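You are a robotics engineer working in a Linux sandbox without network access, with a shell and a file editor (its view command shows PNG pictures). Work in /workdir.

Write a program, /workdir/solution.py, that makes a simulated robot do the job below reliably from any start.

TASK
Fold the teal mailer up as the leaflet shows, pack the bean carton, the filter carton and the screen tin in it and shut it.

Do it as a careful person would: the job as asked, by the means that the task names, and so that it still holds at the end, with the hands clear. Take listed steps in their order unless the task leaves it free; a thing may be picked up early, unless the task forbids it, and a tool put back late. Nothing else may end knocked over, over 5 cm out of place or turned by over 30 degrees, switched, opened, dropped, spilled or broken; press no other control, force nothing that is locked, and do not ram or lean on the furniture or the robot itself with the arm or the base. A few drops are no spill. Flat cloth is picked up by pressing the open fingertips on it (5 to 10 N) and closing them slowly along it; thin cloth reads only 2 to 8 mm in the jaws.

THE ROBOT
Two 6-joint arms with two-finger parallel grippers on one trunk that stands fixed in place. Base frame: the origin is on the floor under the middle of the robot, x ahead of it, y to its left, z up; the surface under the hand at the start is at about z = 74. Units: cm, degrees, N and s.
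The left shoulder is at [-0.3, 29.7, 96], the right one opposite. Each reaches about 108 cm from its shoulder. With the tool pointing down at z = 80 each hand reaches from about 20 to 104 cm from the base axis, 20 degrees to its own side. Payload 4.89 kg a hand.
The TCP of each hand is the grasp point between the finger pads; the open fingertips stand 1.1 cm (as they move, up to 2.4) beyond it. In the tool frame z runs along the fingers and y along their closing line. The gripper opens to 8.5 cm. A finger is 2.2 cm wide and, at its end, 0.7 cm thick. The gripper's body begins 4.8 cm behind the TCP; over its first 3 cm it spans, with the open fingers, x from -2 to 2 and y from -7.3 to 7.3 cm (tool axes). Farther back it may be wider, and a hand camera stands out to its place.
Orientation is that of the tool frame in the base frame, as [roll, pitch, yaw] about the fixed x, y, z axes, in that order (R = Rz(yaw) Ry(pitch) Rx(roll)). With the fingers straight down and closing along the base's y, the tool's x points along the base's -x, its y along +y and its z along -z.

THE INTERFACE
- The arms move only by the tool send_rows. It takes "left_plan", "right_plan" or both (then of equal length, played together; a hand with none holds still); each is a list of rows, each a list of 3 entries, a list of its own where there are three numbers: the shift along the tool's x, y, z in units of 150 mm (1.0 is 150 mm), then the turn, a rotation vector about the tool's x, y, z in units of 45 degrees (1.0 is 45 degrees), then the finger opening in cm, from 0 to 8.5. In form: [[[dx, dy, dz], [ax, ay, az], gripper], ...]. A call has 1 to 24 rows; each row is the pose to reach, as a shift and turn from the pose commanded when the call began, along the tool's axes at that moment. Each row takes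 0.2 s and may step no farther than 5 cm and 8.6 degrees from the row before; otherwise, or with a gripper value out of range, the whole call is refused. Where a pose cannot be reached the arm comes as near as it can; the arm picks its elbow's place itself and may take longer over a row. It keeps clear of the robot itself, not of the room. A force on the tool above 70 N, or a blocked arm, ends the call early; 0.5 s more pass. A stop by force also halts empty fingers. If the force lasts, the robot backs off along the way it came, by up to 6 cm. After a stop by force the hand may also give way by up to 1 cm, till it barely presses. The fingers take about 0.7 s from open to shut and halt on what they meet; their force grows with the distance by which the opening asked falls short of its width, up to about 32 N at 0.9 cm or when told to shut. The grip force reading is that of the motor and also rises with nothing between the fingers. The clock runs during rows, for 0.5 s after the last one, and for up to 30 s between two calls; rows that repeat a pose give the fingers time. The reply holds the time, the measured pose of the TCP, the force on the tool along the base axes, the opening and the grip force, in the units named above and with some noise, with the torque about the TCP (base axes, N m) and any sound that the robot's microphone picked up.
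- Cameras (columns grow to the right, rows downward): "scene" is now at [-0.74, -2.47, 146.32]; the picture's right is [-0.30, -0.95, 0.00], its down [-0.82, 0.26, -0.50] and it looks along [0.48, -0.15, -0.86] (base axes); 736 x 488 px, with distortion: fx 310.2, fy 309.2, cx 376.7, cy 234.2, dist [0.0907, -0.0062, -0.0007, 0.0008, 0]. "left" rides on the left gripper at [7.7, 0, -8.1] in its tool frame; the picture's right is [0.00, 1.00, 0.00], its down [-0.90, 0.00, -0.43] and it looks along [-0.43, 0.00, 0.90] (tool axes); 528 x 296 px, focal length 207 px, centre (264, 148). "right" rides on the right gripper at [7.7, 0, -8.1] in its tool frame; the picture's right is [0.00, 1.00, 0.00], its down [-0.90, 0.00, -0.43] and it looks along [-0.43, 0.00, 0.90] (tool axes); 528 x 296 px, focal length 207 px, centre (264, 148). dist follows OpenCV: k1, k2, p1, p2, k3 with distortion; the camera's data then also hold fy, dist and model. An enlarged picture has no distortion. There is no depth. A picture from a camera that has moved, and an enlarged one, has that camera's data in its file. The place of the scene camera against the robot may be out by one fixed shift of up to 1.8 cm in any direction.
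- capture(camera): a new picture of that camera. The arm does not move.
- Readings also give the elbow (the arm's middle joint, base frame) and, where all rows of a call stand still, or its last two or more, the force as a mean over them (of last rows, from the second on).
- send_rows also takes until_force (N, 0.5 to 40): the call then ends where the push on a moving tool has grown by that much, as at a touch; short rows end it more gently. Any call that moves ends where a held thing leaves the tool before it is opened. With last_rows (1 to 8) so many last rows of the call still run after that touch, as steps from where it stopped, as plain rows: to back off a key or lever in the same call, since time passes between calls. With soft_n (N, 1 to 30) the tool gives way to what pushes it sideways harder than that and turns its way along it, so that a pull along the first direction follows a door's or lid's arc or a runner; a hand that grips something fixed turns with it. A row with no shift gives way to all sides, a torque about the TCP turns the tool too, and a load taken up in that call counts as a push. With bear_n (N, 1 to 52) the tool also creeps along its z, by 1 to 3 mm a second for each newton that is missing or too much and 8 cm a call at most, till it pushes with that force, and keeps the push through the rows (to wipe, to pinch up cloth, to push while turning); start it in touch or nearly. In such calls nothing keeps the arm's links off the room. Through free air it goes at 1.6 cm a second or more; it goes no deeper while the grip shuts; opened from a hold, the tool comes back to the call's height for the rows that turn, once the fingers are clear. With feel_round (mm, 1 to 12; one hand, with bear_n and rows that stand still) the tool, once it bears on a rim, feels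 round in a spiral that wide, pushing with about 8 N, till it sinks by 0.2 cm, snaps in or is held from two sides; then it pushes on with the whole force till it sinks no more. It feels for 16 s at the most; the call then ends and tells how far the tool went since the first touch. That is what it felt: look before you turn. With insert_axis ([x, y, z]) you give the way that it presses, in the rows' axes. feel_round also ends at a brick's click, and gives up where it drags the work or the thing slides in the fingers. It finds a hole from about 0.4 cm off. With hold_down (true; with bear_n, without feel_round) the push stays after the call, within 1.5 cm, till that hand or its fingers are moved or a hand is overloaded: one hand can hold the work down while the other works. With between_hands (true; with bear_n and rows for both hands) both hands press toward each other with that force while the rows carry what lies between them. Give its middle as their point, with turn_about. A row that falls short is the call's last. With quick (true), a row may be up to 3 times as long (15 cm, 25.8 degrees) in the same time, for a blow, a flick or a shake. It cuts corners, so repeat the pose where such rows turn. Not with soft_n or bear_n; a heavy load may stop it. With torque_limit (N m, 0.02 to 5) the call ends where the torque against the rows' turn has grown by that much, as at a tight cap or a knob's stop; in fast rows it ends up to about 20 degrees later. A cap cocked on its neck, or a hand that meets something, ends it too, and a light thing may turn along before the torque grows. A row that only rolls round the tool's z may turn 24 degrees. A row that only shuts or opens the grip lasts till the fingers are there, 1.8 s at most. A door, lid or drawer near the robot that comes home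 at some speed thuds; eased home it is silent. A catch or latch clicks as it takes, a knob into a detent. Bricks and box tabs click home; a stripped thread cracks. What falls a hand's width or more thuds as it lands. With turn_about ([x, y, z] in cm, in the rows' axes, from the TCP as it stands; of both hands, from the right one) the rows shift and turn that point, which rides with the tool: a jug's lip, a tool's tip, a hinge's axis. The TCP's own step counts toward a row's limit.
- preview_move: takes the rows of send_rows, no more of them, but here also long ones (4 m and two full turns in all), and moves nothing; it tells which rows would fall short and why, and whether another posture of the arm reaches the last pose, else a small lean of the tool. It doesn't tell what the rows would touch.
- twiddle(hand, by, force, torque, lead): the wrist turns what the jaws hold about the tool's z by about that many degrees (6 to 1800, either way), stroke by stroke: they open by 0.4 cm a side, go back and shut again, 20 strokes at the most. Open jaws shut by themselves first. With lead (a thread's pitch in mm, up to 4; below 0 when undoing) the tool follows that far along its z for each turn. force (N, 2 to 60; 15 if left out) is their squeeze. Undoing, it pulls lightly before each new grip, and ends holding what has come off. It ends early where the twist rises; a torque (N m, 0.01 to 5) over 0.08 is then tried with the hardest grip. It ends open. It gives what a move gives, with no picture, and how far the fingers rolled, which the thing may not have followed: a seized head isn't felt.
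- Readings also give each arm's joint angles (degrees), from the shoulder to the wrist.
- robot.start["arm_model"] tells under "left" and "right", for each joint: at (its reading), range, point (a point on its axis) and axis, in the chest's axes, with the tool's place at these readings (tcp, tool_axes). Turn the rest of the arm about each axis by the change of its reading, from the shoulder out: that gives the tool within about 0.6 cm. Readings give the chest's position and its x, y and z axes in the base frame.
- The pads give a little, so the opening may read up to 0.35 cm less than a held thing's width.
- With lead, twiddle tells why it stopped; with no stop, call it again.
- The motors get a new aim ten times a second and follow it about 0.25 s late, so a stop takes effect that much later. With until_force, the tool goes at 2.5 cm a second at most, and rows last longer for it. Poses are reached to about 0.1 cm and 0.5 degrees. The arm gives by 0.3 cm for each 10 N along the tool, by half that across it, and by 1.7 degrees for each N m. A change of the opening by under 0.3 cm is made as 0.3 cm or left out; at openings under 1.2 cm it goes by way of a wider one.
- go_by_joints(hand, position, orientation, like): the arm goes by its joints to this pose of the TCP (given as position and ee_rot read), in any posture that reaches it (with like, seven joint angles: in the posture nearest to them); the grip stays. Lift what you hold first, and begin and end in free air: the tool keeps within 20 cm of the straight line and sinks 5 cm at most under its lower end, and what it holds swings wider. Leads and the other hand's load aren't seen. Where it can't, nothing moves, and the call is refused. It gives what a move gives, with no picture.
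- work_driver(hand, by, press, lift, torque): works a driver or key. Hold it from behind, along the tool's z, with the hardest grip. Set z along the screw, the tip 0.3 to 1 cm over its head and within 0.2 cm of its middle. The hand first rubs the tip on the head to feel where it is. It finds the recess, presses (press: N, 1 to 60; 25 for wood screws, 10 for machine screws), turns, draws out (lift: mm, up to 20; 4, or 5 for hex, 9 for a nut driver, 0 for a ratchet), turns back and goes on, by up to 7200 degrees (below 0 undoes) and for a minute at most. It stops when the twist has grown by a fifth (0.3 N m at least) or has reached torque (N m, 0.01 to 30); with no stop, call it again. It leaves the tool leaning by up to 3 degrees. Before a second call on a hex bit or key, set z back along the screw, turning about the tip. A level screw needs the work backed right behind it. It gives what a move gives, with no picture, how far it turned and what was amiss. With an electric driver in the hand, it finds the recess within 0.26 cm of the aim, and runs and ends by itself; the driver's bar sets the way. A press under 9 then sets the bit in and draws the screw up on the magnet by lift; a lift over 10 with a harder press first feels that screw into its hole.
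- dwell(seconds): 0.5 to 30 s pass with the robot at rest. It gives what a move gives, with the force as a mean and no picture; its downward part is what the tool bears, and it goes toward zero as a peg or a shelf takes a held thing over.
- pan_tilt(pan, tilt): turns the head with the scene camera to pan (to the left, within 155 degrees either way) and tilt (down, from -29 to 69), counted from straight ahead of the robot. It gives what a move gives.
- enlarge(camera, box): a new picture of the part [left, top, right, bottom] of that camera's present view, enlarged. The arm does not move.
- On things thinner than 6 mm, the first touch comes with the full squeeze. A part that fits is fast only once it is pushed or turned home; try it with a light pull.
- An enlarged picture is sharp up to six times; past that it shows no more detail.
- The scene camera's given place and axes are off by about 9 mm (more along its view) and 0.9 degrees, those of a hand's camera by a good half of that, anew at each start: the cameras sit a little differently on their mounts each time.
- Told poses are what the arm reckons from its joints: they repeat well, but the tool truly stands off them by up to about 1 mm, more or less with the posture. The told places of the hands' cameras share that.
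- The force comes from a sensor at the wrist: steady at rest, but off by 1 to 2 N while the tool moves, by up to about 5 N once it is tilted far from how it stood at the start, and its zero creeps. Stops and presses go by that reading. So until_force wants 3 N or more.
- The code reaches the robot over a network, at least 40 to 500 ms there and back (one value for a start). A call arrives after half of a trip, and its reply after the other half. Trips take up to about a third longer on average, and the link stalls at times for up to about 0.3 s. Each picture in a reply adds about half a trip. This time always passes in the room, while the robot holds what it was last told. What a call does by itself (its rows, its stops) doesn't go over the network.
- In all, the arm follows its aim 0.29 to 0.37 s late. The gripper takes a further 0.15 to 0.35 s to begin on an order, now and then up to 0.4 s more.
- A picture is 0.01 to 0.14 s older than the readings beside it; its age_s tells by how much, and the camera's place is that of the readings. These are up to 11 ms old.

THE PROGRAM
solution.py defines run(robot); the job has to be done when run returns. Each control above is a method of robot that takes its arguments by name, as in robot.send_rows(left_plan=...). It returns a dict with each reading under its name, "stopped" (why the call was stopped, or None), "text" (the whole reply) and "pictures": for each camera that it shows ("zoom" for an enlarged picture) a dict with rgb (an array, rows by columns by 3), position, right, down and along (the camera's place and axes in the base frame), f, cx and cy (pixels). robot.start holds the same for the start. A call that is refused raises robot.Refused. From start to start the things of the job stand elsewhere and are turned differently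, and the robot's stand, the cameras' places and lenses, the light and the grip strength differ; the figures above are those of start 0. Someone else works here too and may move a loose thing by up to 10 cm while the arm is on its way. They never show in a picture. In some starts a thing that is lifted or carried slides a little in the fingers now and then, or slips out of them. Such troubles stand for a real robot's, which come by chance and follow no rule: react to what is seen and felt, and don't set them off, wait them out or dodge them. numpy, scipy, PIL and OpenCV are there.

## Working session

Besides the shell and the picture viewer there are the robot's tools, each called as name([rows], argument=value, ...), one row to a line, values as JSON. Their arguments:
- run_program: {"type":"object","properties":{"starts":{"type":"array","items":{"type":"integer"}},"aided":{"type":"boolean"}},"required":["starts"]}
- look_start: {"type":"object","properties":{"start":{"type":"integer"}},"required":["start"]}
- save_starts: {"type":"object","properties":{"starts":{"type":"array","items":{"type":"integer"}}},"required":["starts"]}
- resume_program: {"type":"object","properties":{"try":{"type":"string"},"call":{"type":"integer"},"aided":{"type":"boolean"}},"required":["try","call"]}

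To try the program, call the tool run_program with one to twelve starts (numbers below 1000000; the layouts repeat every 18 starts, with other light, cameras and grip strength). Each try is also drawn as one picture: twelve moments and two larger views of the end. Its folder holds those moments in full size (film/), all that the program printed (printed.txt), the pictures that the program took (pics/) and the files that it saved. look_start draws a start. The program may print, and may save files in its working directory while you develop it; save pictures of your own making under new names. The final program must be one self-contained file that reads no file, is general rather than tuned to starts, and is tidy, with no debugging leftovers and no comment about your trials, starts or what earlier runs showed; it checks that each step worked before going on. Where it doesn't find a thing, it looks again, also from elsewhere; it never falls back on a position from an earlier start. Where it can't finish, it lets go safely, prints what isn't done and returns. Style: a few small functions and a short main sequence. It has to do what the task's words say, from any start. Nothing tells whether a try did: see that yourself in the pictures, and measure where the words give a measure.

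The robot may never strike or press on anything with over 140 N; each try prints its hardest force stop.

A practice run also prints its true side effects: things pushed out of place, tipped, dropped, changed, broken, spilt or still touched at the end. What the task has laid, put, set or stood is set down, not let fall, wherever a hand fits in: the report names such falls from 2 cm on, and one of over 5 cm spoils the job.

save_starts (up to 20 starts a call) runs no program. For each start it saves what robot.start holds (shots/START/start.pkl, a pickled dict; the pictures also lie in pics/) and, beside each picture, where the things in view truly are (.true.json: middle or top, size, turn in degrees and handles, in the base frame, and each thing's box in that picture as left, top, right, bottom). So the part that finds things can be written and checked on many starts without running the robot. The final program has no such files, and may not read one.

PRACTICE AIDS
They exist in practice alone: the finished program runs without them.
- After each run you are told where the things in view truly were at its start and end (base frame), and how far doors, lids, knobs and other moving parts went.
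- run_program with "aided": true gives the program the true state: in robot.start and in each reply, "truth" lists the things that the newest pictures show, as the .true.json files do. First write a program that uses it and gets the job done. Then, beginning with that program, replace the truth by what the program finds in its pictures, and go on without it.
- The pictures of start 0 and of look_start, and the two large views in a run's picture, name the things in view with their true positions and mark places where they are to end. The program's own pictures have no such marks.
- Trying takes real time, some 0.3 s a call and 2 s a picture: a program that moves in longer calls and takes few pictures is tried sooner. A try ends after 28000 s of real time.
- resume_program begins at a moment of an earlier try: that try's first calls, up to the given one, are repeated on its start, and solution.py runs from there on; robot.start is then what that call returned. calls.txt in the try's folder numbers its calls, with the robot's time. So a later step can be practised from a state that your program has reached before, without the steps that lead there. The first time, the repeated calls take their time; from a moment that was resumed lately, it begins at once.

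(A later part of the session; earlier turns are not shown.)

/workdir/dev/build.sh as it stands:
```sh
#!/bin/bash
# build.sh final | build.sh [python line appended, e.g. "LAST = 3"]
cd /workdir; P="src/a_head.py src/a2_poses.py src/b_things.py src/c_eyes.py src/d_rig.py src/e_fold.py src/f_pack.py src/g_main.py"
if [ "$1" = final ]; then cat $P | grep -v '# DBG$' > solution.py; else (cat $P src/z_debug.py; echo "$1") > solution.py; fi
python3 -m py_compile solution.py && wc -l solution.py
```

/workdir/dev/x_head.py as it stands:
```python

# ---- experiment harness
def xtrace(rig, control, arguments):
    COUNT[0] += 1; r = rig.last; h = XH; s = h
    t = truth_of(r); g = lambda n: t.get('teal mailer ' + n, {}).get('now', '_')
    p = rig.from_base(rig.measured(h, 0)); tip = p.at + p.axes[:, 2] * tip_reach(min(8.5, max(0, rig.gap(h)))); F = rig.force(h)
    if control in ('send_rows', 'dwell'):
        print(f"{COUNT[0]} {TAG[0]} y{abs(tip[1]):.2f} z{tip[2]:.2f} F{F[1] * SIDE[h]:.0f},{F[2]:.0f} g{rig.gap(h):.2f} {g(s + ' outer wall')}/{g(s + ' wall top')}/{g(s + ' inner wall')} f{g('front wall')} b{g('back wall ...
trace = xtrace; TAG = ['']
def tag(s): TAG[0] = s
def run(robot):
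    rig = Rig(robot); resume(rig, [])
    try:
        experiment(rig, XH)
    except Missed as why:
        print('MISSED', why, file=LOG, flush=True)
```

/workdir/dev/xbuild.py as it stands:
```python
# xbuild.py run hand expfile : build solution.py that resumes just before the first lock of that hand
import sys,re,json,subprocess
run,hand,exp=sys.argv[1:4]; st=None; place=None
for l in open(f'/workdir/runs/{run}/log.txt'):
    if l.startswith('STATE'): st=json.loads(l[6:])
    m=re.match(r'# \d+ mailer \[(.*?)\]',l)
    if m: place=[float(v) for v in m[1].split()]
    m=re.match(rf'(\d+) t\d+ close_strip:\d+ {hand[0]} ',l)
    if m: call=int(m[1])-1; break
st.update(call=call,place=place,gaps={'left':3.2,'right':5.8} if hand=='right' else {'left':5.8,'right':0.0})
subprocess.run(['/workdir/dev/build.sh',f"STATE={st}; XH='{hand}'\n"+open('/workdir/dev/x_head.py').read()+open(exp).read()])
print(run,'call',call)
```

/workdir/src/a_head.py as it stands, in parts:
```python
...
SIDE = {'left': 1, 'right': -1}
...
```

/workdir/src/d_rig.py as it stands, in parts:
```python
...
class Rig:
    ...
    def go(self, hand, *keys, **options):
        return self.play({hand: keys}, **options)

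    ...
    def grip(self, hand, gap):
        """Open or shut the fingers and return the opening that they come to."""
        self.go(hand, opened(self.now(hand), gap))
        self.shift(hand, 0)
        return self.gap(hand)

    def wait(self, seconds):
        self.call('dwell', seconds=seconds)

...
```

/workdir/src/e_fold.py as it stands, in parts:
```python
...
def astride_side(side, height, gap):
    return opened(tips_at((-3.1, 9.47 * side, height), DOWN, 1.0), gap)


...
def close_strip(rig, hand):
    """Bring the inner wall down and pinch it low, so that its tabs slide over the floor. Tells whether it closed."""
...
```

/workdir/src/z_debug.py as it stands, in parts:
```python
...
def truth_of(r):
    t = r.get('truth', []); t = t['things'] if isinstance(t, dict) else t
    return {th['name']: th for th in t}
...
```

```bash
cd /workdir; cat $(ls -d runs/* | tail -1)/log.txt | tail -n +4
```

```text
124  y8.04 z2.73 F-0,2 g4.44 90.1/98.7/43.9 f88.1 b91.0 t0
125  y8.41 z2.01 F2,3 g3.36 90.2/98.8/56.7 f88.1 b91.1 t0
126  y8.84 z1.64 F1,4 g2.72 89.9/93.3/69.8 f87.9 b91.0 t0
127  y9.35 z1.65 F-2,13 g2.48 89.2/89.3/76.1 f87.8 b91.0 t0
128  y9.38 z1.66 F-2,12 g2.40 89.2/87.8/78.2 f87.8 b91.1 t0
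129  y9.39 z1.65 F-0,14 g2.40 89.3/87.2/78.9 f87.8 b91.0 t0
130  y9.55 z1.64 F1,3 g0.96 90.0/69.4/110.7 f87.7 b91.1 t0
131  y9.54 z1.63 F3,9 g0.96 90.0/69.6/110.4 f87.7 b91.1 t0
132  y9.54 z1.63 F-0,1 g1.40 89.7/69.8/106.3 f87.7 b91.1 t0
133  y9.54 z1.63 F-0,0 g1.40 89.7/69.8/106.4 f87.7 b91.1 t0
134  y9.54 z1.28 F1,0 g1.40 89.7/69.8/106.4 f87.7 b91.1 t1 STOP
135  y9.56 z0.99 F1,0 g1.44 89.8/69.8/106.4 f87.7 b91.1 t1
136  y9.51 z0.88 F0,2 g1.44 89.8/69.8/106.4 f87.7 b91.1 t0
137  y9.50 z0.58 F0,3 g1.48 89.8/69.8/106.4 f87.7 b91.1 t0
138  y9.51 z0.50 F1,7 g1.48 89.8/69.8/106.4 f87.7 b91.1 t0
139  y9.51 z0.47 F1,11 g1.48 89.8/69.8/106.5 f87.7 b91.1 t0
140  y9.50 z0.45 F4,16 g1.44 89.8/69.8/106.4 f87.7 b91.1 t0
141  y9.51 z0.45 F3,21 g1.48 89.8/69.9/106.4 f87.7 b91.1 t0
142  y9.52 z0.45 F4,21 g1.40 89.8/69.8/106.7 f87.7 b91.1 t0
143  y9.52 z0.45 F5,23 g1.40 89.8/69.7/106.9 f87.7 b91.1 t0
144  y9.50 z0.54 F-0,1 g1.28 89.9/69.1/109.0 f87.7 b91.1 t0
145  y9.51 z0.54 F0,1 g1.28 89.9/69.3/108.7 f87.7 b91.1 t0
146  y9.49 z0.53 F-0,3 g1.28 89.9/69.4/108.5 f87.7 b91.1 t0
147  y9.50 z0.55 F1,1 g0.92 90.0/69.0/111.1 f87.7 b91.1 t0
148  y9.48 z0.55 F-1,3 g1.76 89.9/68.8/107.6 f87.7 b91.1 t0
149  y9.49 z0.54 F-1,3 g1.76 89.9/69.3/107.2 f87.7 b91.1 t0
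150  y9.48 z0.55 F0,2 g1.76 89.8/69.6/106.9 f87.7 b91.1 t0 STOP
151  y9.47 z0.52 F1,5 g1.76 89.8/69.7/106.8 f87.6 b91.1 t0
152  y9.46 z0.49 F1,10 g1.72 89.8/69.9/106.6 f87.6 b91.1 t0
153  y9.46 z0.45 F2,15 g1.72 89.8/70.1/106.4 f87.6 b91.1 t0
154  y9.45 z0.44 F3,18 g1.72 89.8/70.2/106.3 f87.6 b91.1 t0
155  y9.45 z0.42 F1,23 g1.72 89.7/70.4/106.1 f87.6 b91.1 t0
156  y9.50 z0.42 F5,22 g1.08 89.9/69.4/109.4 f87.6 b91.1 t0
157  y9.48 z0.45 F5,25 g0.96 90.0/69.9/110.2 f87.6 b91.1 t0
158  y9.47 z0.54 F-1,3 g1.76 89.9/69.3/107.1 f87.6 b91.1 t0
159  y9.47 z0.54 F-1,3 g1.76 89.8/69.5/107.0 f87.6 b91.1 t0
160  y9.43 z1.40 F-0,0 g1.72 89.8/69.6/106.8 f87.6 b91.1 t0
161  y9.43 z1.41 F-0,1 g0.92 90.0/69.3/110.7 f87.6 b91.1 t0
162  y9.44 z1.32 F0,0 g1.52 89.6/70.9/103.9 f87.6 b91.1 t0
163  y9.44 z1.32 F1,0 g1.52 89.7/70.8/104.2 f87.6 b91.1 t0
164  y9.42 z1.26 F0,0 g1.52 89.7/70.6/104.5 f87.6 b91.1 t1 STOP
165  y9.41 z1.12 F-0,0 g1.52 89.7/70.6/104.6 f87.6 b91.1 t0
166  y9.42 z1.08 F0,4 g1.52 89.7/70.6/104.6 f87.6 b91.1 t0
167  y9.40 z0.95 F1,6 g1.52 89.7/70.6/104.7 f87.6 b91.1 t0
168  y9.43 z0.74 F1,6 g1.52 89.7/70.5/104.7 f87.6 b91.1 t0
169  y9.38 z0.59 F-1,7 g1.52 89.7/70.5/104.8 f87.6 b91.1 t0
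170  y9.38 z0.50 F-1,10 g1.52 89.7/70.5/104.9 f87.6 b91.1 t0
171  y9.39 z0.47 F-0,15 g1.52 89.7/70.5/105.0 f87.6 b91.1 t0
172  y9.39 z0.46 F0,18 g1.52 89.7/70.5/105.0 f87.6 b91.1 t0
173  y9.41 z0.45 F0,22 g1.52 89.7/70.5/105.1 f87.6 b91.1 t0
174  y9.42 z0.45 F1,24 g1.48 89.7/70.3/105.5 f87.6 b91.1 t0
175  y9.43 z0.45 F0,20 g1.44 89.7/70.2/105.8 f87.6 b91.1 t0
176  y9.46 z0.52 F1,3 g1.28 89.8/69.5/108.5 f87.6 b91.1 t0
177  y9.46 z0.52 F1,3 g1.28 89.8/69.5/108.4 f87.6 b91.1 t0
178  y9.47 z1.48 F0,-0 g1.28 89.8/69.5/108.4 f87.6 b91.1 t0
179  y9.68 z8.56 F0,1 g8.52 89.8/69.5/108.3 f87.6 b91.1 t0
180  y12.64 z14.52 F0,1 g8.52 89.8/69.5/108.3 f87.6 b91.1 t0
MISSED the right tabs did not click home
```

```bash
cd /workdir; cat > dev/e3.py <<'E'
def top(rig, hand): return truth_of(rig.last).get(f'teal mailer {hand} wall top', {}).get('now', 0)
def experiment(rig, hand):
    side = SIDE[hand]
    close_strip(rig, hand)
    rig.go(hand, astride_side(side, 1.4, 0))
    for gap in (0.9, 0.95, 1.0, 1.05, 1.1):
        tag(f'to {gap}'); rig.grip(hand, gap); rig.wait(1)
        if top(rig, hand) > 73: break
        tag('shut'); rig.grip(hand, 0)
    tag('down'); rig.go(hand, astride_side(side, 0.2, gap), until_force=6)
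E
python3 dev/xbuild.py 053_start17 right dev/e3.py
```

```text
1114 solution.py
053_start17 call 119
```

resume_program(try="053_start17", call=119, aided=true)

```text
start 17: the program ran to its end; ended at 319 s after 39 calls; force stops 0; side effects: gift box left dust is still touched; gift box right side is still touched; gift box right inner is still touched; picture: runs/057_start17/film.png
truly, at the start (base frame, cm): teal mailer middle [42.7, 2.4, 74.1], turned -82.0 degrees; bean carton middle [39.8, -30.2, 74.9], turned -132.0 degrees; teal mailer inside top [43.1, 2.4, 74.3], turned -82.0 degrees; filter carton middle [58.1, -16.6, 74.8], turned -171.0 degrees; screen tin middle [62.2, -28.8, 74.8], turned -39.0 degrees; teal mailer tuck flap middle [70.4, 6.3, 74.1], turned to -0.0 degrees (shut 90.0, open 0.0); teal mailer lid middle [61.4, 5.1, 74.1], turned to -0.0 degrees (shut 90.0, open 0.0); teal mailer left lid wing middle [59.8, 16.4, 74.1], turned to 0.0 degrees (shut 90.0, open 0.0); water tank middle [60.1, -52.7, 79.6], turned -90.0 degrees; mailer leaflet middle [87.9, 7.6, 87.3], turned -90.0 degrees; brew glass middle [60.1, -43.5, 79.0], turned -90.0 degrees; teal mailer back wall middle [52.1, 3.7, 74.1], turned to -0.0 degrees (shut 90.0, open 0.0); teal mailer left back ear middle [50.3, 15.7, 74.1], turned to 0.0 degrees (shut 90.0, open 0.0); teal mailer right lid wing middle [63.0, -6.3, 74.1], turned to 0.0 degrees (shut 90.0, open 0.0); glass rack middle [60.1, -48.1, 75.7], turned -90.0 degrees; coffee flask middle [50.1, -43.6, 77.9], turned -90.0 degrees
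truly, at the end (base frame, cm): teal mailer middle [45.6, 3.8, 74.2], turned -79.0 degrees; bean carton middle [39.8, -30.2, 74.9], turned -132.0 degrees; teal mailer inside top [46.0, 3.8, 74.3], turned -79.0 degrees; filter carton middle [59.7, -16.0, 74.8], turned -170.0 degrees; screen tin middle [62.2, -28.8, 74.8], turned -39.0 degrees; teal mailer right front ear middle [44.0, -6.2, 77.8], turned to 89.5 degrees (shut 90.0, open 0.0); teal mailer right inner wall middle [47.2, -5.0, 78.1], turned to 105.0 degrees (shut 90.0, open 0.0); teal mailer right outer wall middle [47.4, -5.9, 77.9], turned to 89.7 degrees (shut 90.0, open 0.0); teal mailer right wall top middle [47.4, -5.6, 81.6], turned to 70.3 degrees (shut 90.0, open 0.0); teal mailer left lid wing middle [51.4, 16.6, 86.7], turned to 1.5 degrees (shut 90.0, open 0.0); teal mailer front wall middle [39.6, 2.6, 77.8], turned to 87.6 degrees (shut 90.0, open 0.0); teal mailer back wall middle [51.3, 4.9, 77.9], turned to 91.1 degrees (shut 90.0, open 0.0); teal mailer tuck flap middle [57.5, 6.1, 94.8], turned to -0.5 degrees (shut 90.0, open 0.0); teal mailer lid middle [53.7, 5.3, 86.7], turned to -27.1 degrees (shut 90.0, open 0.0); teal mailer left back ear middle [46.9, 14.2, 77.6], turned to 78.5 degrees (shut 90.0, open 0.0); teal mailer left front ear middle [40.4, 12.6, 77.8], turned to 86.5 degrees (shut 90.0, open 0.0)
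truly, parts that move: teal mailer tuck flap turns from 90 (shut) to 0 (open) degrees: -0 at the start, -0.5 to -0 on the way, -0.5 at the end; teal mailer lid turns from 90 (shut) to 0 (open) degrees: -0 at the start, -27.1 to -0 on the way, -27.1 at the end; teal mailer left lid wing turns from 90 (shut) to 0 (open) degrees: 0 at the start, 0 to 1.7 on the way, 1.5 at the end; teal mailer back wall turns from 90 (shut) to 0 (open) degrees: -0 at the start, -0 to 91.8 on the way, 91.1 at the end; teal mailer left back ear turns from 90 (shut) to 0 (open) degrees: 0 at the start, 0 to 78.8 on the way, 78.5 at the end; teal mailer right lid wing turns from 90 (shut) to 0 (open) degrees: 0 at the start, 0 to 1.3 on the way, 1.2 at the end; teal mailer right wall top turns from 90 (shut) to 0 (open) degrees: 66.7 at the start, 66.7 to 98.9 on the way, 70.3 at the end; teal mailer right inner wall turns from 90 (shut) to 0 (open) degrees: 20.8 at the start, 20.8 to 110.9 on the way, 105 at the end
```

```bash
cd /workdir; cat $(ls -d runs/* | tail -1)/log.txt | tail -n +8
```

```text
128  y9.26 z1.71 F-3,12 g2.28 89.2/84.9/82.2 f87.8 b91.1 t0
129  y9.27 z1.71 F-3,12 g2.28 89.2/84.4/82.9 f87.8 b91.1 t0
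130  y9.53 z1.74 F0,4 g1.88 89.3/76.6/94.4 f87.8 b91.0 t0
131  y9.48 z2.04 F0,-1 g0.96 90.0/69.6/110.5 f87.8 b91.1 t0
132  y9.46 z1.75 F0,8 g0.96 90.0/69.8/110.3 f87.8 b91.1 t0
133 to 0.9 y9.46 z1.75 F1,0 g1.08 89.9/69.2/109.8 f87.8 b91.1 t0
134  y9.46 z1.75 F1,0 g1.08 89.9/69.2/109.8 f87.8 b91.1 t0
135  y9.46 z1.75 F1,0 g1.08 89.9/69.2/109.8 f87.8 b91.1 t0
136 shut y9.47 z1.75 F1,0 g0.96 90.0/69.3/110.7 f87.8 b91.1 t0
137  y9.46 z1.75 F1,0 g0.96 90.0/69.3/110.7 f87.8 b91.1 t0
138 to 0.95 y9.45 z1.78 F1,0 g1.24 89.8/69.3/108.0 f87.7 b91.1 t0
139  y9.46 z1.78 F1,1 g1.16 89.9/69.3/108.7 f87.7 b91.1 t0
140  y9.46 z1.78 F1,0 g1.16 89.9/69.3/108.8 f87.7 b91.1 t0
141 shut y9.46 z1.77 F1,0 g0.96 90.0/69.2/110.8 f87.7 b91.1 t0
142  y9.45 z1.78 F1,0 g0.96 90.0/69.2/110.8 f87.7 b91.1 t0
143 to 1.0 y9.45 z1.78 F0,0 g1.12 89.9/69.3/109.2 f87.7 b91.1 t0
144  y9.45 z1.78 F0,0 g1.12 89.9/69.3/109.2 f87.7 b91.1 t0
145  y9.45 z1.78 F0,0 g1.12 89.9/69.3/109.2 f87.7 b91.1 t0
146 shut y9.46 z1.78 F0,0 g0.96 90.0/69.3/110.7 f87.7 b91.1 t0
147  y9.45 z1.78 F0,0 g0.96 90.0/69.3/110.7 f87.7 b91.1 t0
148 to 1.05 y9.44 z1.79 F0,0 g1.36 89.8/69.7/106.5 f87.7 b91.1 t0
149  y9.44 z1.79 F0,3 g1.36 89.8/69.7/106.6 f87.7 b91.1 t0
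150  y9.44 z1.79 F1,3 g1.36 89.8/69.7/106.7 f87.6 b91.1 t0
151 shut y9.45 z1.79 F1,1 g0.96 90.0/69.3/110.7 f87.6 b91.1 t0
152  y9.45 z1.79 F0,0 g0.96 90.0/69.3/110.7 f87.6 b91.1 t0
153 to 1.1 y9.44 z1.78 F0,0 g1.32 89.8/69.4/107.3 f87.6 b91.1 t0
154  y9.44 z1.78 F0,0 g1.32 89.8/69.4/107.3 f87.6 b91.1 t0
155  y9.44 z1.78 F1,0 g1.32 89.8/69.4/107.3 f87.6 b91.1 t0
156 shut y9.43 z1.78 F0,0 g0.96 90.0/69.2/110.9 f87.6 b91.1 t0
157  y9.43 z1.78 F0,0 g0.96 90.0/69.2/110.9 f87.6 b91.1 t0
158 down y9.44 z1.74 F-0,-0 g1.48 89.7/70.5/104.8 f87.6 b91.1 t0 STOP
```

```bash
cd /workdir; wc -l src/*.py; cat dev/build.sh; cat src/e_fold.py
```

```text
   61 src/a2_poses.py
   68 src/a_head.py
   35 src/b_things.py
  114 src/c_eyes.py
  183 src/d_rig.py
  400 src/e_fold.py
  158 src/f_pack.py
   29 src/g_main.py
   38 src/z_debug.py
 1086 total
#!/bin/bash
# build.sh final | build.sh [python line appended, e.g. "LAST = 3"]
cd /workdir; P="src/a_head.py src/a2_poses.py src/b_things.py src/c_eyes.py src/d_rig.py src/e_fold.py src/f_pack.py src/g_main.py"
if [ "$1" = final ]; then cat $P | grep -v '# DBG$' > solution.py; else (cat $P src/z_debug.py; echo "$1") > solution.py; fi
python3 -m py_compile solution.py && wc -l solution.py
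# ---------------------------------------------------------------- front and back wall

class Flap:
    """An edge of the flat blank that two open fingertips swing up about a crease."""

    def __init__(self, hinge, spot, normal, gap, first):
        self.hinge, self.axis = vec(hinge, 0, 0.15), -np.sign(hinge) * Y
        self.spot, self.out, self.gap = vec(*spot, 0), unit(normal), gap
        self.along, self.apart = np.cross(self.out, Z), gap + 1.6
        self.first = first * np.sign(self.along[1])

    def pose(self, swing, slant, depth=0.0, inset=0.0, roll=0.0, yaw=0.0, on=0):
        """slant: lean from the card's normal; depth: tips past the edge; on: the finger meant (1 first, -1 second)."""
        facing = np.sign(self.out[0])
        upright = aim(-Z, -facing * self.out)
        axes = turn(self.along, -slant) @ turn(Z, -yaw * self.first) @ turn(self.out, -roll * self.first) @ upright
        aside = on * self.first * self.apart / 2
        point = self.spot + aside * self.along - inset * self.out - depth * (Z * cos(min(slant, 90)) + self.out * sin(min(slant, 90)))
        pose = tips_at(point, axes, self.gap, 1.1 * facing, aside * np.sign(upright[:, 1] @ self.along))
        return swung(pose, self.hinge, self.axis, swing)


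FRONT_EDGE = Flap(-5.9, (-13.1, -5.3), -X, 5.0, 1)
WING_EDGE = Flap(5.9, (22.6, 12.05), (0.937, 0.35, 0), 3.2, -1)


def bear_down(rig, hand, force):
    rig.shift(hand, -2 * Z, until_force=4)
    for _ in range(4):
        short = force - rig.force(hand)[2]
        if short > 3:
            rig.shift(hand, -min(0.5, short / 30) * Z)


def pin_floor(rig, hand, pose):
    come_over(rig, hand, moved(pose, vec(3, 4 * SIDE[hand], 3)))
    rig.go(hand, moved(pose, 7 * Z), moved(pose, 1.2 * Z))
    rig.shift(hand, -2.5 * Z, until_force=4)
    rig.go(hand, *[rig.now(hand)] * 8, bear_n=30, hold_down=True)


def unpin_floor(rig, hand):
    rig.shift(hand, 3.5 * Z)
    rig.sync(hand)
    rig.shift(hand, vec(3, 4 * SIDE[hand], 12))


def down_to_table(rig, hand, pose):
    """From just above the pose, feel for the table and stay a hair above it."""
    if rig.go(hand, moved(pose, -0.6 * Z), until_force=3):
        rig.shift(hand, 0.06 * Z)
    else:
        rig.go(hand, pose)


def lean_on(rig, hand, way, force):
    """Move that way till the fingers press on an edge with the force. Tells whether they met one."""
    rest = rig.force(hand)
    for distance in (1.8, 1.0):
        rig.shift(hand, distance * way, until_force=4)
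        rig.shift(hand, 0.25 * way)
        push = (rest - rig.force(hand)) @ way
        if push > 3:
            rig.shift(hand, np.clip((force - push) / 25, -0.2, 0.2) * way)
            return True
    return False


def get_under(rig, hand, flap, swing, force):
    """Lift the edge by the friction of one fingertip, then roll the other one in under it."""
    beside = flap.pose(0, 0, inset=-0.8, yaw=4, on=1)
    rig.go(hand, moved(beside, vec(0, 12 * SIDE[hand], 10) - 4 * flap.out), moved(beside, 3 * Z), moved(beside, 0.7 * Z))
    down_to_table(rig, hand, beside)
    if not lean_on(rig, hand, -flap.out, force):
        return
    give = force / 25
    offset = rig.now(hand).at - flap.pose(0, 0, inset=give, yaw=4, on=1).at
    note(rig, f'edge offset {offset}', True)  # DBG
    roll = np.degrees(1.2 / flap.apart)

    def lifted(angle, share=1.0, **twist):
        return moved(flap.pose(angle, angle, inset=share * give, **twist), offset)

    rig.go(hand, *[lifted(angle, yaw=4, on=1) for angle in np.linspace(0, swing, 6)[1:]])
    rig.go(hand, *[lifted(swing, yaw=y, roll=r * roll, on=1) for y, r in ((4, 0.33), (4, 0.67), (4, 1), (2, 1), (0, 1))],
           *[lifted(swing, 0.8, yaw=y, roll=r * roll, on=-1, depth=1.2) for y, r in ((-2, 1), (-4, 1), (-4, 0.5), (-4, 0))],
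           lifted(swing, 0.6, on=-1, depth=1.2))


def crease(rig, hand, poses, what):
    """Bend a wall far past upright and hold it there, so that it stays up."""
    rest = rig.force(hand)
    rig.go(hand, *poses)
    need(np.linalg.norm(rig.force(hand) - rest) > 4, f'the {what} did not come up')
    rig.wait(9)


def turn_blank(rig):
    """Square the blank up, with a hand in each notch between ear and wing, if its front lies under the left shoulder."""
    def in_notch(hand, y, z=0.0):
        return reflected(tips_at((13.9, y, z), aim(-Z, Y), 0), SIDE[hand])

    for _ in range(3):
        x, y, _ = placed(FRONT_EDGE.spot, rig.place)
        if x > 24 or y < 21:
            return
        rig.play({hand: [in_notch(hand, 19, 14), in_notch(hand, 17.5, 0.7)] for hand in SIDE})
        for hand in SIDE:
            down_to_table(rig, hand, in_notch(hand, 17.5))
        poses = {hand: [in_notch(hand, 13.4, rig.now(hand).at[2] - tip_reach(0))] for hand in SIDE}
        rig.play(poses, step=1.0)
        rig.place = np.r_[rig.place[:3] + vec(1, -5, 0), 0]
        rig.play(poses, step=1.0)
        rig.play({hand: [in_notch(hand, 15, 2), in_notch(hand, 19, 14)] for hand in SIDE})
        find_mailer(rig)


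def fold_front(rig):
    def push(angle):
        return FRONT_EDGE.pose(angle, 1.15 * angle - 3, 1.5)

    turn_blank(rig)
    pin_floor(rig, 'left', tips_at((2.5, 3.0, 0.3), lean(X, 35), 8.5, dx=-1.1))
    get_under(rig, 'right', FRONT_EDGE, 18, 9.5)
    rig.go('right', *map(push, (25, 32, 40, 50, 60, 70, 80, 90)))
    crease(rig, 'right', map(push, range(100, 151, 10)), 'front wall')
    rig.go('right', *map(push, (135, 120, 105, 90, 75)), moved(push(75), vec(0, -2, 4)), tips_at((-9, -16, 14), DOWN, 5.0))
    unpin_floor(rig, 'left')
    rig.shape = FRONT_UP


def behind_back(angle, radius=5.7, y=5.0):
    """Shut fingers on the outside of the back wall, which stands at that angle, or of the lid above it."""
    normal = vec(sin(angle), 0, -cos(angle))
    return against(vec(5.9 + radius * cos(angle), y, 0.15 + radius * sin(angle)) + 0.15 * normal, normal, lean(X, 52, Y), 0)


def fold_back(rig):
    """Raise lid and back wall by the edge of a wing, then slide down their outside to the wall."""
    pin_floor(rig, 'right', tips_at((-3.3, -1.5, 0.3), lean(-X, 14), 7.0, dx=1.1))
    get_under(rig, 'left', WING_EDGE, 7.5, 7.5)
    rig.go('left', *[WING_EDGE.pose(a, a + min(22, 1.5 * (a - 7.5)), 1.6, 0.1) for a in (12, 18, 25, 32, 40, 50, 60, 70, 80)])
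    rig.go('left', WING_EDGE.pose(85, 115, 3.0), behind_back(85, 13, 10.5), behind_back(85, 11, 7), behind_back(85), behind_back(92))
    crease(rig, 'left', map(behind_back, (100, 110, 120, 130, 140, 150, 157)), 'back wall')
    rig.go('left', *map(behind_back, (135, 120, 105, 90, 70)), moved(behind_back(70), vec(2, 0, -2.5)),
           tips_at((11, 13, 3), lean(X + Y, 52, Y), 0), tips_at((11, 22, 8), lean(Y, 20, Y), 0), moved(watching('left', 20), 5 * Y))
    unpin_floor(rig, 'right')
    rig.shape = WALLS_UP


# ---------------------------------------------------------------- ears and side walls

def on_front_wall(side):
    return opened(tips_at((-5.9, 4.5 * side, 4.3), lean(side * Y, 25, side * Y), 0), 6.0)


def slide_into_reach(rig):
    """Slide the mailer, which one hand holds, to where both hands can work all round it."""
    x, y, z, yaw = rig.place
    forward = max(0, 46 - x)
    goal = vec(x + forward, max(y, min(y + forward / 2, 27)), z, np.clip(yaw, -7, 10))
    if np.abs(goal - rig.place).max() > 1:
        poses, rig.place = {hand: [rig.now(hand)] for hand in SIDE}, goal
        rig.play(poses, step=1.5)


def behind_ear(side, end, angle):
    """The inner finger on the ear of the back (end 1) or front (-1) wall, bent in by that angle.

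    The back ear is pushed low down, or the wall would rise with it and dig it into the side strip.
    """
    normal, along = vec(end * cos(angle), side * sin(angle), 0), vec(-end * sin(angle), side * cos(angle), 0)
    tilt, radius, height, gap = 0, 3.6, 4.0, 4.5
    if end > 0:
        tilt, radius, height, gap = (np.interp(angle, (30, 90, 105), values) for values in ((45, 10, 0), (4.4, 3.6, 3.6), (2.4, 3.6, 4.0), (0, 0, 4.5)))
    return against(vec(5.9 * end, 9.5 * side, height) + radius * along + 0.15 * normal, normal, lean(side * Y, tilt), gap, -side)


def fold_ear(rig, hand, end):
    side = SIDE[hand]
    first, last = behind_ear(side, end, -26), behind_ear(side, end, 70)
    rig.go(hand, moved(first, vec(0, 6 * side, 10)), moved(first, vec(0.8, 3.5 * side, 2)), first, *[behind_ear(side, end, angle) for angle in (0, 15, 30)])
    for angles in ((45,), (60, 75)):
        rig.go(hand, *[behind_ear(side, end, angle) for angle in angles])
        need(np.linalg.norm(rig.force(hand)) < 9, f'a {hand} ear jams')
    rig.go(hand, *[behind_ear(side, end, angle) for angle in (90, 105, 120, 135, 155)])
    rig.wait(7)
    rig.go(hand, *[behind_ear(side, end, angle) for angle in (130, 110, 90)], last, moved(last, vec(0, 3 * side, 8)))


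def fold_ears(rig, hand):
    side = SIDE[hand]
    take_hold(rig, OTHER[hand], on_front_wall(-side), 0.3, 'front wall')
    slide_into_reach(rig)
    for end in (1, -1):
        fold_ear(rig, hand, end)
    rig.go(hand, moved(watching(hand, 14), -2 * X))
    view = rig.look(hand)
    for end in (1, -1):
        behind = placed([(7.6 * end, y * side, 0) for y in (10, 10.6, 11.2)], rig.place)
        note(rig, f'ear check {view.shows("teal", view.project(behind)[0])}')  # DBG
        need(view.shows('teal', view.project(behind)[0]).sum() < 0, f'a {hand} ear still sticks out')
    let_go(rig, OTHER[hand], 4.0)


def under_strip(side, rise, roll=0.0, out=0.0):
    """Shut fingers under the end of the side strip, which rises at that angle from a floor rolled so far."""
    y, z = 19.6 * cos(roll) - 9.8 + 15.3 * cos(rise) + out, 19.6 * sin(roll) + 15.3 * sin(rise)
    return tips_at((-3.1, y * side, z), lean(side * Y, 25), 0, dy=-1.5 * side, dz=-2.7)


def on_strip(side, outer, top, inner, gap, tilt, down=4.5):
    """The inner finger that far down the inner wall, the strip's three creases being bent so far."""
    def way(angle):
        return vec(0, side * cos(angle), sin(angle))

    normal = way(outer + top + inner - 90)
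    point = vec(-3.1, 9.8 * side, 0.15) + 7.34 * way(outer) + 0.66 * way(outer + top) + down * way(outer + top + inner)
    return against(point + 0.15 * normal, normal, lean(side * Y, tilt), gap, -side)


def astride_side(side, height, gap):
    return opened(tips_at((-3.1, 9.47 * side, height), DOWN, 1.0), gap)


def raise_strip(rig, hand):
    """The other hand tips the mailer, so that this one gets under the strip and brings it up and over."""
    side, hold = SIDE[hand], rig.now(OTHER[hand])

    def tipped(roll):
        return swung(hold, (0, -9.8 * side, 0), side * X, roll)

    def under(roll):
        return under_strip(side, np.degrees(np.arcsin((34.9 * sin(9) - 19.6 * sin(roll)) / 15.3)), roll)

    beside, rolls = under_strip(side, 9, 9, 2.5), (7, 5, 3, 1, 0)
    rig.play({hand: [moved(beside, 12 * Z), beside, under_strip(side, 9, 9, 0.2)], OTHER[hand]: [hold, tipped(9), tipped(9)]}, step=3)
    rig.play({hand: [under(roll) for roll in rolls], OTHER[hand]: [tipped(roll) for roll in rolls]})
    rig.go(hand, *[under_strip(side, rise) for rise in (28, 36, 45, 55, 65)], on_strip(side, 78, 0, 0, 0, 25), on_strip(side, 90, 0, 0, 0, 22))
    bends = ((15, 0, 1.5, 20), (30, 0, 3, 18), (45, 0, 4.5, 16), (55, 10, 5.8, 14), (55, 25, 5.8, 12), (55, 35, 5.8, 10))
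    rig.go(hand, *[on_strip(side, 90, *bend) for bend in bends])


def catch_strip(rig, hand):
    """Take astride a strip that has sprung half open, and bring its outer wall upright."""
    def outside(angle):
        normal = vec(0, side * sin(angle), -cos(angle))
        point = vec(-3.1, side * (9.8 + 6.3 * cos(angle)), 0.15 + 6.3 * sin(angle)) + 0.15 * normal
        return against(point, normal, lean(side * Y, 76 - 0.55 * angle), 6.5, side)

    side = SIDE[hand]
    rig.go(hand, moved(outside(33), vec(0, 8 * side, 12)), backed(outside(33), 7), *map(outside, (33, 45, 60, 75, 90)))
    rig.go(hand, on_strip(side, 90, 55, 35, 5.8, 10), on_strip(side, 90, 65, 45, 5.8, 8))


def bring_strip_up(rig, hand):
    rig.go(hand, watching(hand))
    view, end = rig.look(hand), placed([(x, 23 * SIDE[hand], 0.3) for x in range(-4, 5)], rig.place)
    note(rig, f'strip end {view.shows("teal", view.project(end)[0])}')  # DBG
    (raise_strip if view.shows('teal', view.project(end)[0]).sum() > 0 else catch_strip)(rig, hand)


def close_strip(rig, hand):
    """Bring the inner wall down and pinch it low, so that its tabs slide over the floor. Tells whether it closed."""
    side = SIDE[hand]
    for bend in ((65, 40, 5.8, 8), (70, 50, 5.6, 5, 5), (75, 60, 5.3, 0, 5.7), (80, 67, 4.4, 0, 6.1), (85, 73, 3.3, 0, 6.2), (88, 81, 2.1, 0, 6.2)):
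        rig.go(hand, on_strip(side, 90, *bend))
    rig.go(hand, astride_side(side, 1.2, 1.3))
    rig.grip(hand, 0)
    for lift in (0.45, 0.45, 0.45, 0.3, 0, 0):
        if rig.gap(hand) > 1.15:
            rig.shift(hand, lift * Z)
    return 0.7 < rig.gap(hand) <= 1.15


def press_tabs(rig, hand, clicks):
    """Ease the pinch, so that the tabs drop into their slots, and press on the wall till so many clicks have been heard."""
    side = SIDE[hand]
    for gap in (1.3, 1.7, 1.3):
        rig.go(hand, astride_side(side, 1.4, 0))
        rig.grip(hand, gap)
        rig.go(hand, astride_side(side, 0.2, gap), until_force=4)
        while rig.clicks < clicks and rig.force(hand)[2] < 20 and rig.now(hand).at[2] > 2.1:
            rig.shift(hand, -0.2 * Z)
        if rig.clicks < clicks:
            rig.grip(hand, 0)
            rig.grip(hand, gap)
        rig.go(hand, astride_side(side, 1.4, gap))
        if rig.clicks >= clicks:
            return True
    return False


def lock_strip(rig, hand):
    side, clicks = SIDE[hand], rig.clicks + 2
    if not (close_strip(rig, hand) and press_tabs(rig, hand, clicks)):
        # The strip has to spring open beside the fingers, or they would lift the mailer by it.
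        rig.go(hand, astride_side(side, 3.6, 3.0), *[on_strip(side, 90, *bend) for bend in ((70, 60, 5, 0), (55, 45, 7, 5), (45, 30, 8.5, 10))])
        rig.go(hand, moved(rig.now(hand), vec(0, 3 * side, 6)))
        raise Missed(f'the {hand} tabs did not click home')


def on_lid(pose, wall, lid):
    """A pose at the flat lid, carried along as the back wall and the lid are bent by these angles."""
    return swung(swung(pose, (13.2, 0, 0.15), -Y, lid), (5.9, 0, 0.15), -Y, wall)


def prop_lid(rig, hand):
    """Bring the back wall upright by the edge of a wing."""
    def prop(wall, lid):
        return reflected(on_lid(WING_EDGE.pose(0, wall + lid + 0.7 * (wall - 57), 2.0), wall, lid), side)

    side = SIDE[hand]
    first = prop(64, -38)
    rig.go(hand, tips_at((2, 22 * side, 22), DOWN, 3.2), moved(first, vec(0, 9 * side, 8)), moved(first, 7 * side * Y), first)
    rig.go(hand, *[prop(*angles) for angles in ((72, -30), (80, -27), (86, -24), (89, -18))], step=1.5)


def unprop_lid(rig, hand):
    last = rig.now(hand)
    rig.go(hand, moved(last, vec(3, 9 * SIDE[hand], 0)), moved(last, vec(0, 12 * SIDE[hand], 8)))


def fold_right_side(rig):
    take_hold(rig, 'left', on_front_wall(1), 0.3, 'front wall')
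    prop_lid(rig, 'right')  # A sagging back wall would catch its ear on the top of the side wall.
    unprop_lid(rig, 'right')
    bring_strip_up(rig, 'right')
    let_go(rig, 'left', 4.0)
    prop_lid(rig, 'left')
    lock_strip(rig, 'right')
    unprop_lid(rig, 'left')
    let_go(rig, 'right', back=12)
    rig.shape = ONE_SIDE_UP


def fold_left_side(rig):
    take_hold(rig, 'right', astride_side(-1, 3.5, 3.5), 0.95, 'right wall')
    bring_strip_up(rig, 'left')
    lock_strip(rig, 'left')
    for hand in SIDE:
        let_go(rig, hand, back=12)
    rig.shape = BOX


# ---------------------------------------------------------------- tuck flap and wings

LID = -29


def hold_side(rig, hand):
    take_hold(rig, hand, opened(tips_at((-2.0, 9.47 * SIDE[hand], 4.6), lean(-X, 15), 1.0), 3.5), 0.95, f'{hand} wall')


def on_tuck(bend, lid, gap):
    pose = opened(tips_at((27.4, 4.3, 0.15), aim(-X - Y, -X), 0), gap)
    return on_lid(swung(pose, (24.67, 0, 0.15), -Y, bend), 89.5, lid)


def fold_tuck(rig):
    hold_side(rig, 'right')
    first = on_tuck(0, LID, 7)
    rig.go('left', moved(backed(first, 7), vec(-8, 6, 5)), backed(first, 7), first)
    need(rig.grip('left', 0) > 0.15, 'the fingers missed the tuck flap')
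    rig.go('left', *[on_tuck(bend, LID - bend / 7, 0) for bend in range(15, 121, 15)])
    rig.wait(5)
    rig.go('left', *[on_tuck(bend, LID - (bend - 65) / 4, 0) for bend in (105, 90, 70)])
    let_go(rig, 'left', back=7)
    let_go(rig, 'right')


def fold_wing(rig, hand):
    """Turn the wing in a pinch, then squeeze it toward the lid between the two fingers."""
    side = SIDE[hand]
    axes = aim(-side * Y * cos(30) - X * sin(30), -X)

    def pinch(bend, gap):
        return on_lid(swung(opened(tips_at((19.0, 11.5 * side, 0.15), axes, 0), gap), (0, 8.7 * side, 0.15), side * X, bend), 89.5, LID)

    def push(bend, gap, off=0.0):
        normal = vec(0, side * sin(bend), -cos(bend))
        point = vec(19.8, side * (8.7 + 4.8 * cos(bend)), 0.15 + 4.8 * sin(bend)) + (0.15 + off) * normal
        return on_lid(against(point, normal, axes, gap, int(np.sign(axes[2, 1]))), 89.5, LID)

    def squeeze(gap):
        return on_lid(tips_at((19.8, 4.8 * side, gap / 2), axes, gap), 89.5, LID)

    hold_side(rig, OTHER[hand])
    first = backed(pinch(0, 6), 6.5)
    rig.go(hand, moved(first, vec(-5, 3 * side, 4)), first, pinch(0, 6))
    need(rig.grip(hand, 0) > 0.15, f'the fingers missed the {hand} wing')
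    rig.go(hand, *[pinch(bend, 0) for bend in (*range(15, 106, 15), 90, 75, 60)])
    let_go(rig, hand, back=6)
    rig.go(hand, backed(pinch(30, 7), 8), push(55, 7.5, 3), *[push(bend, 7.5) for bend in (60, 75, 90)], push(110, 6.0), push(130, 4.2))
    rig.go(hand, squeeze(3.0), squeeze(1.6))
    rig.wait(7)
    rig.go(hand, push(130, 4.6), push(110, 6.5), push(90, 7.5), push(90, 7.5, 6))
    let_go(rig, OTHER[hand])
```

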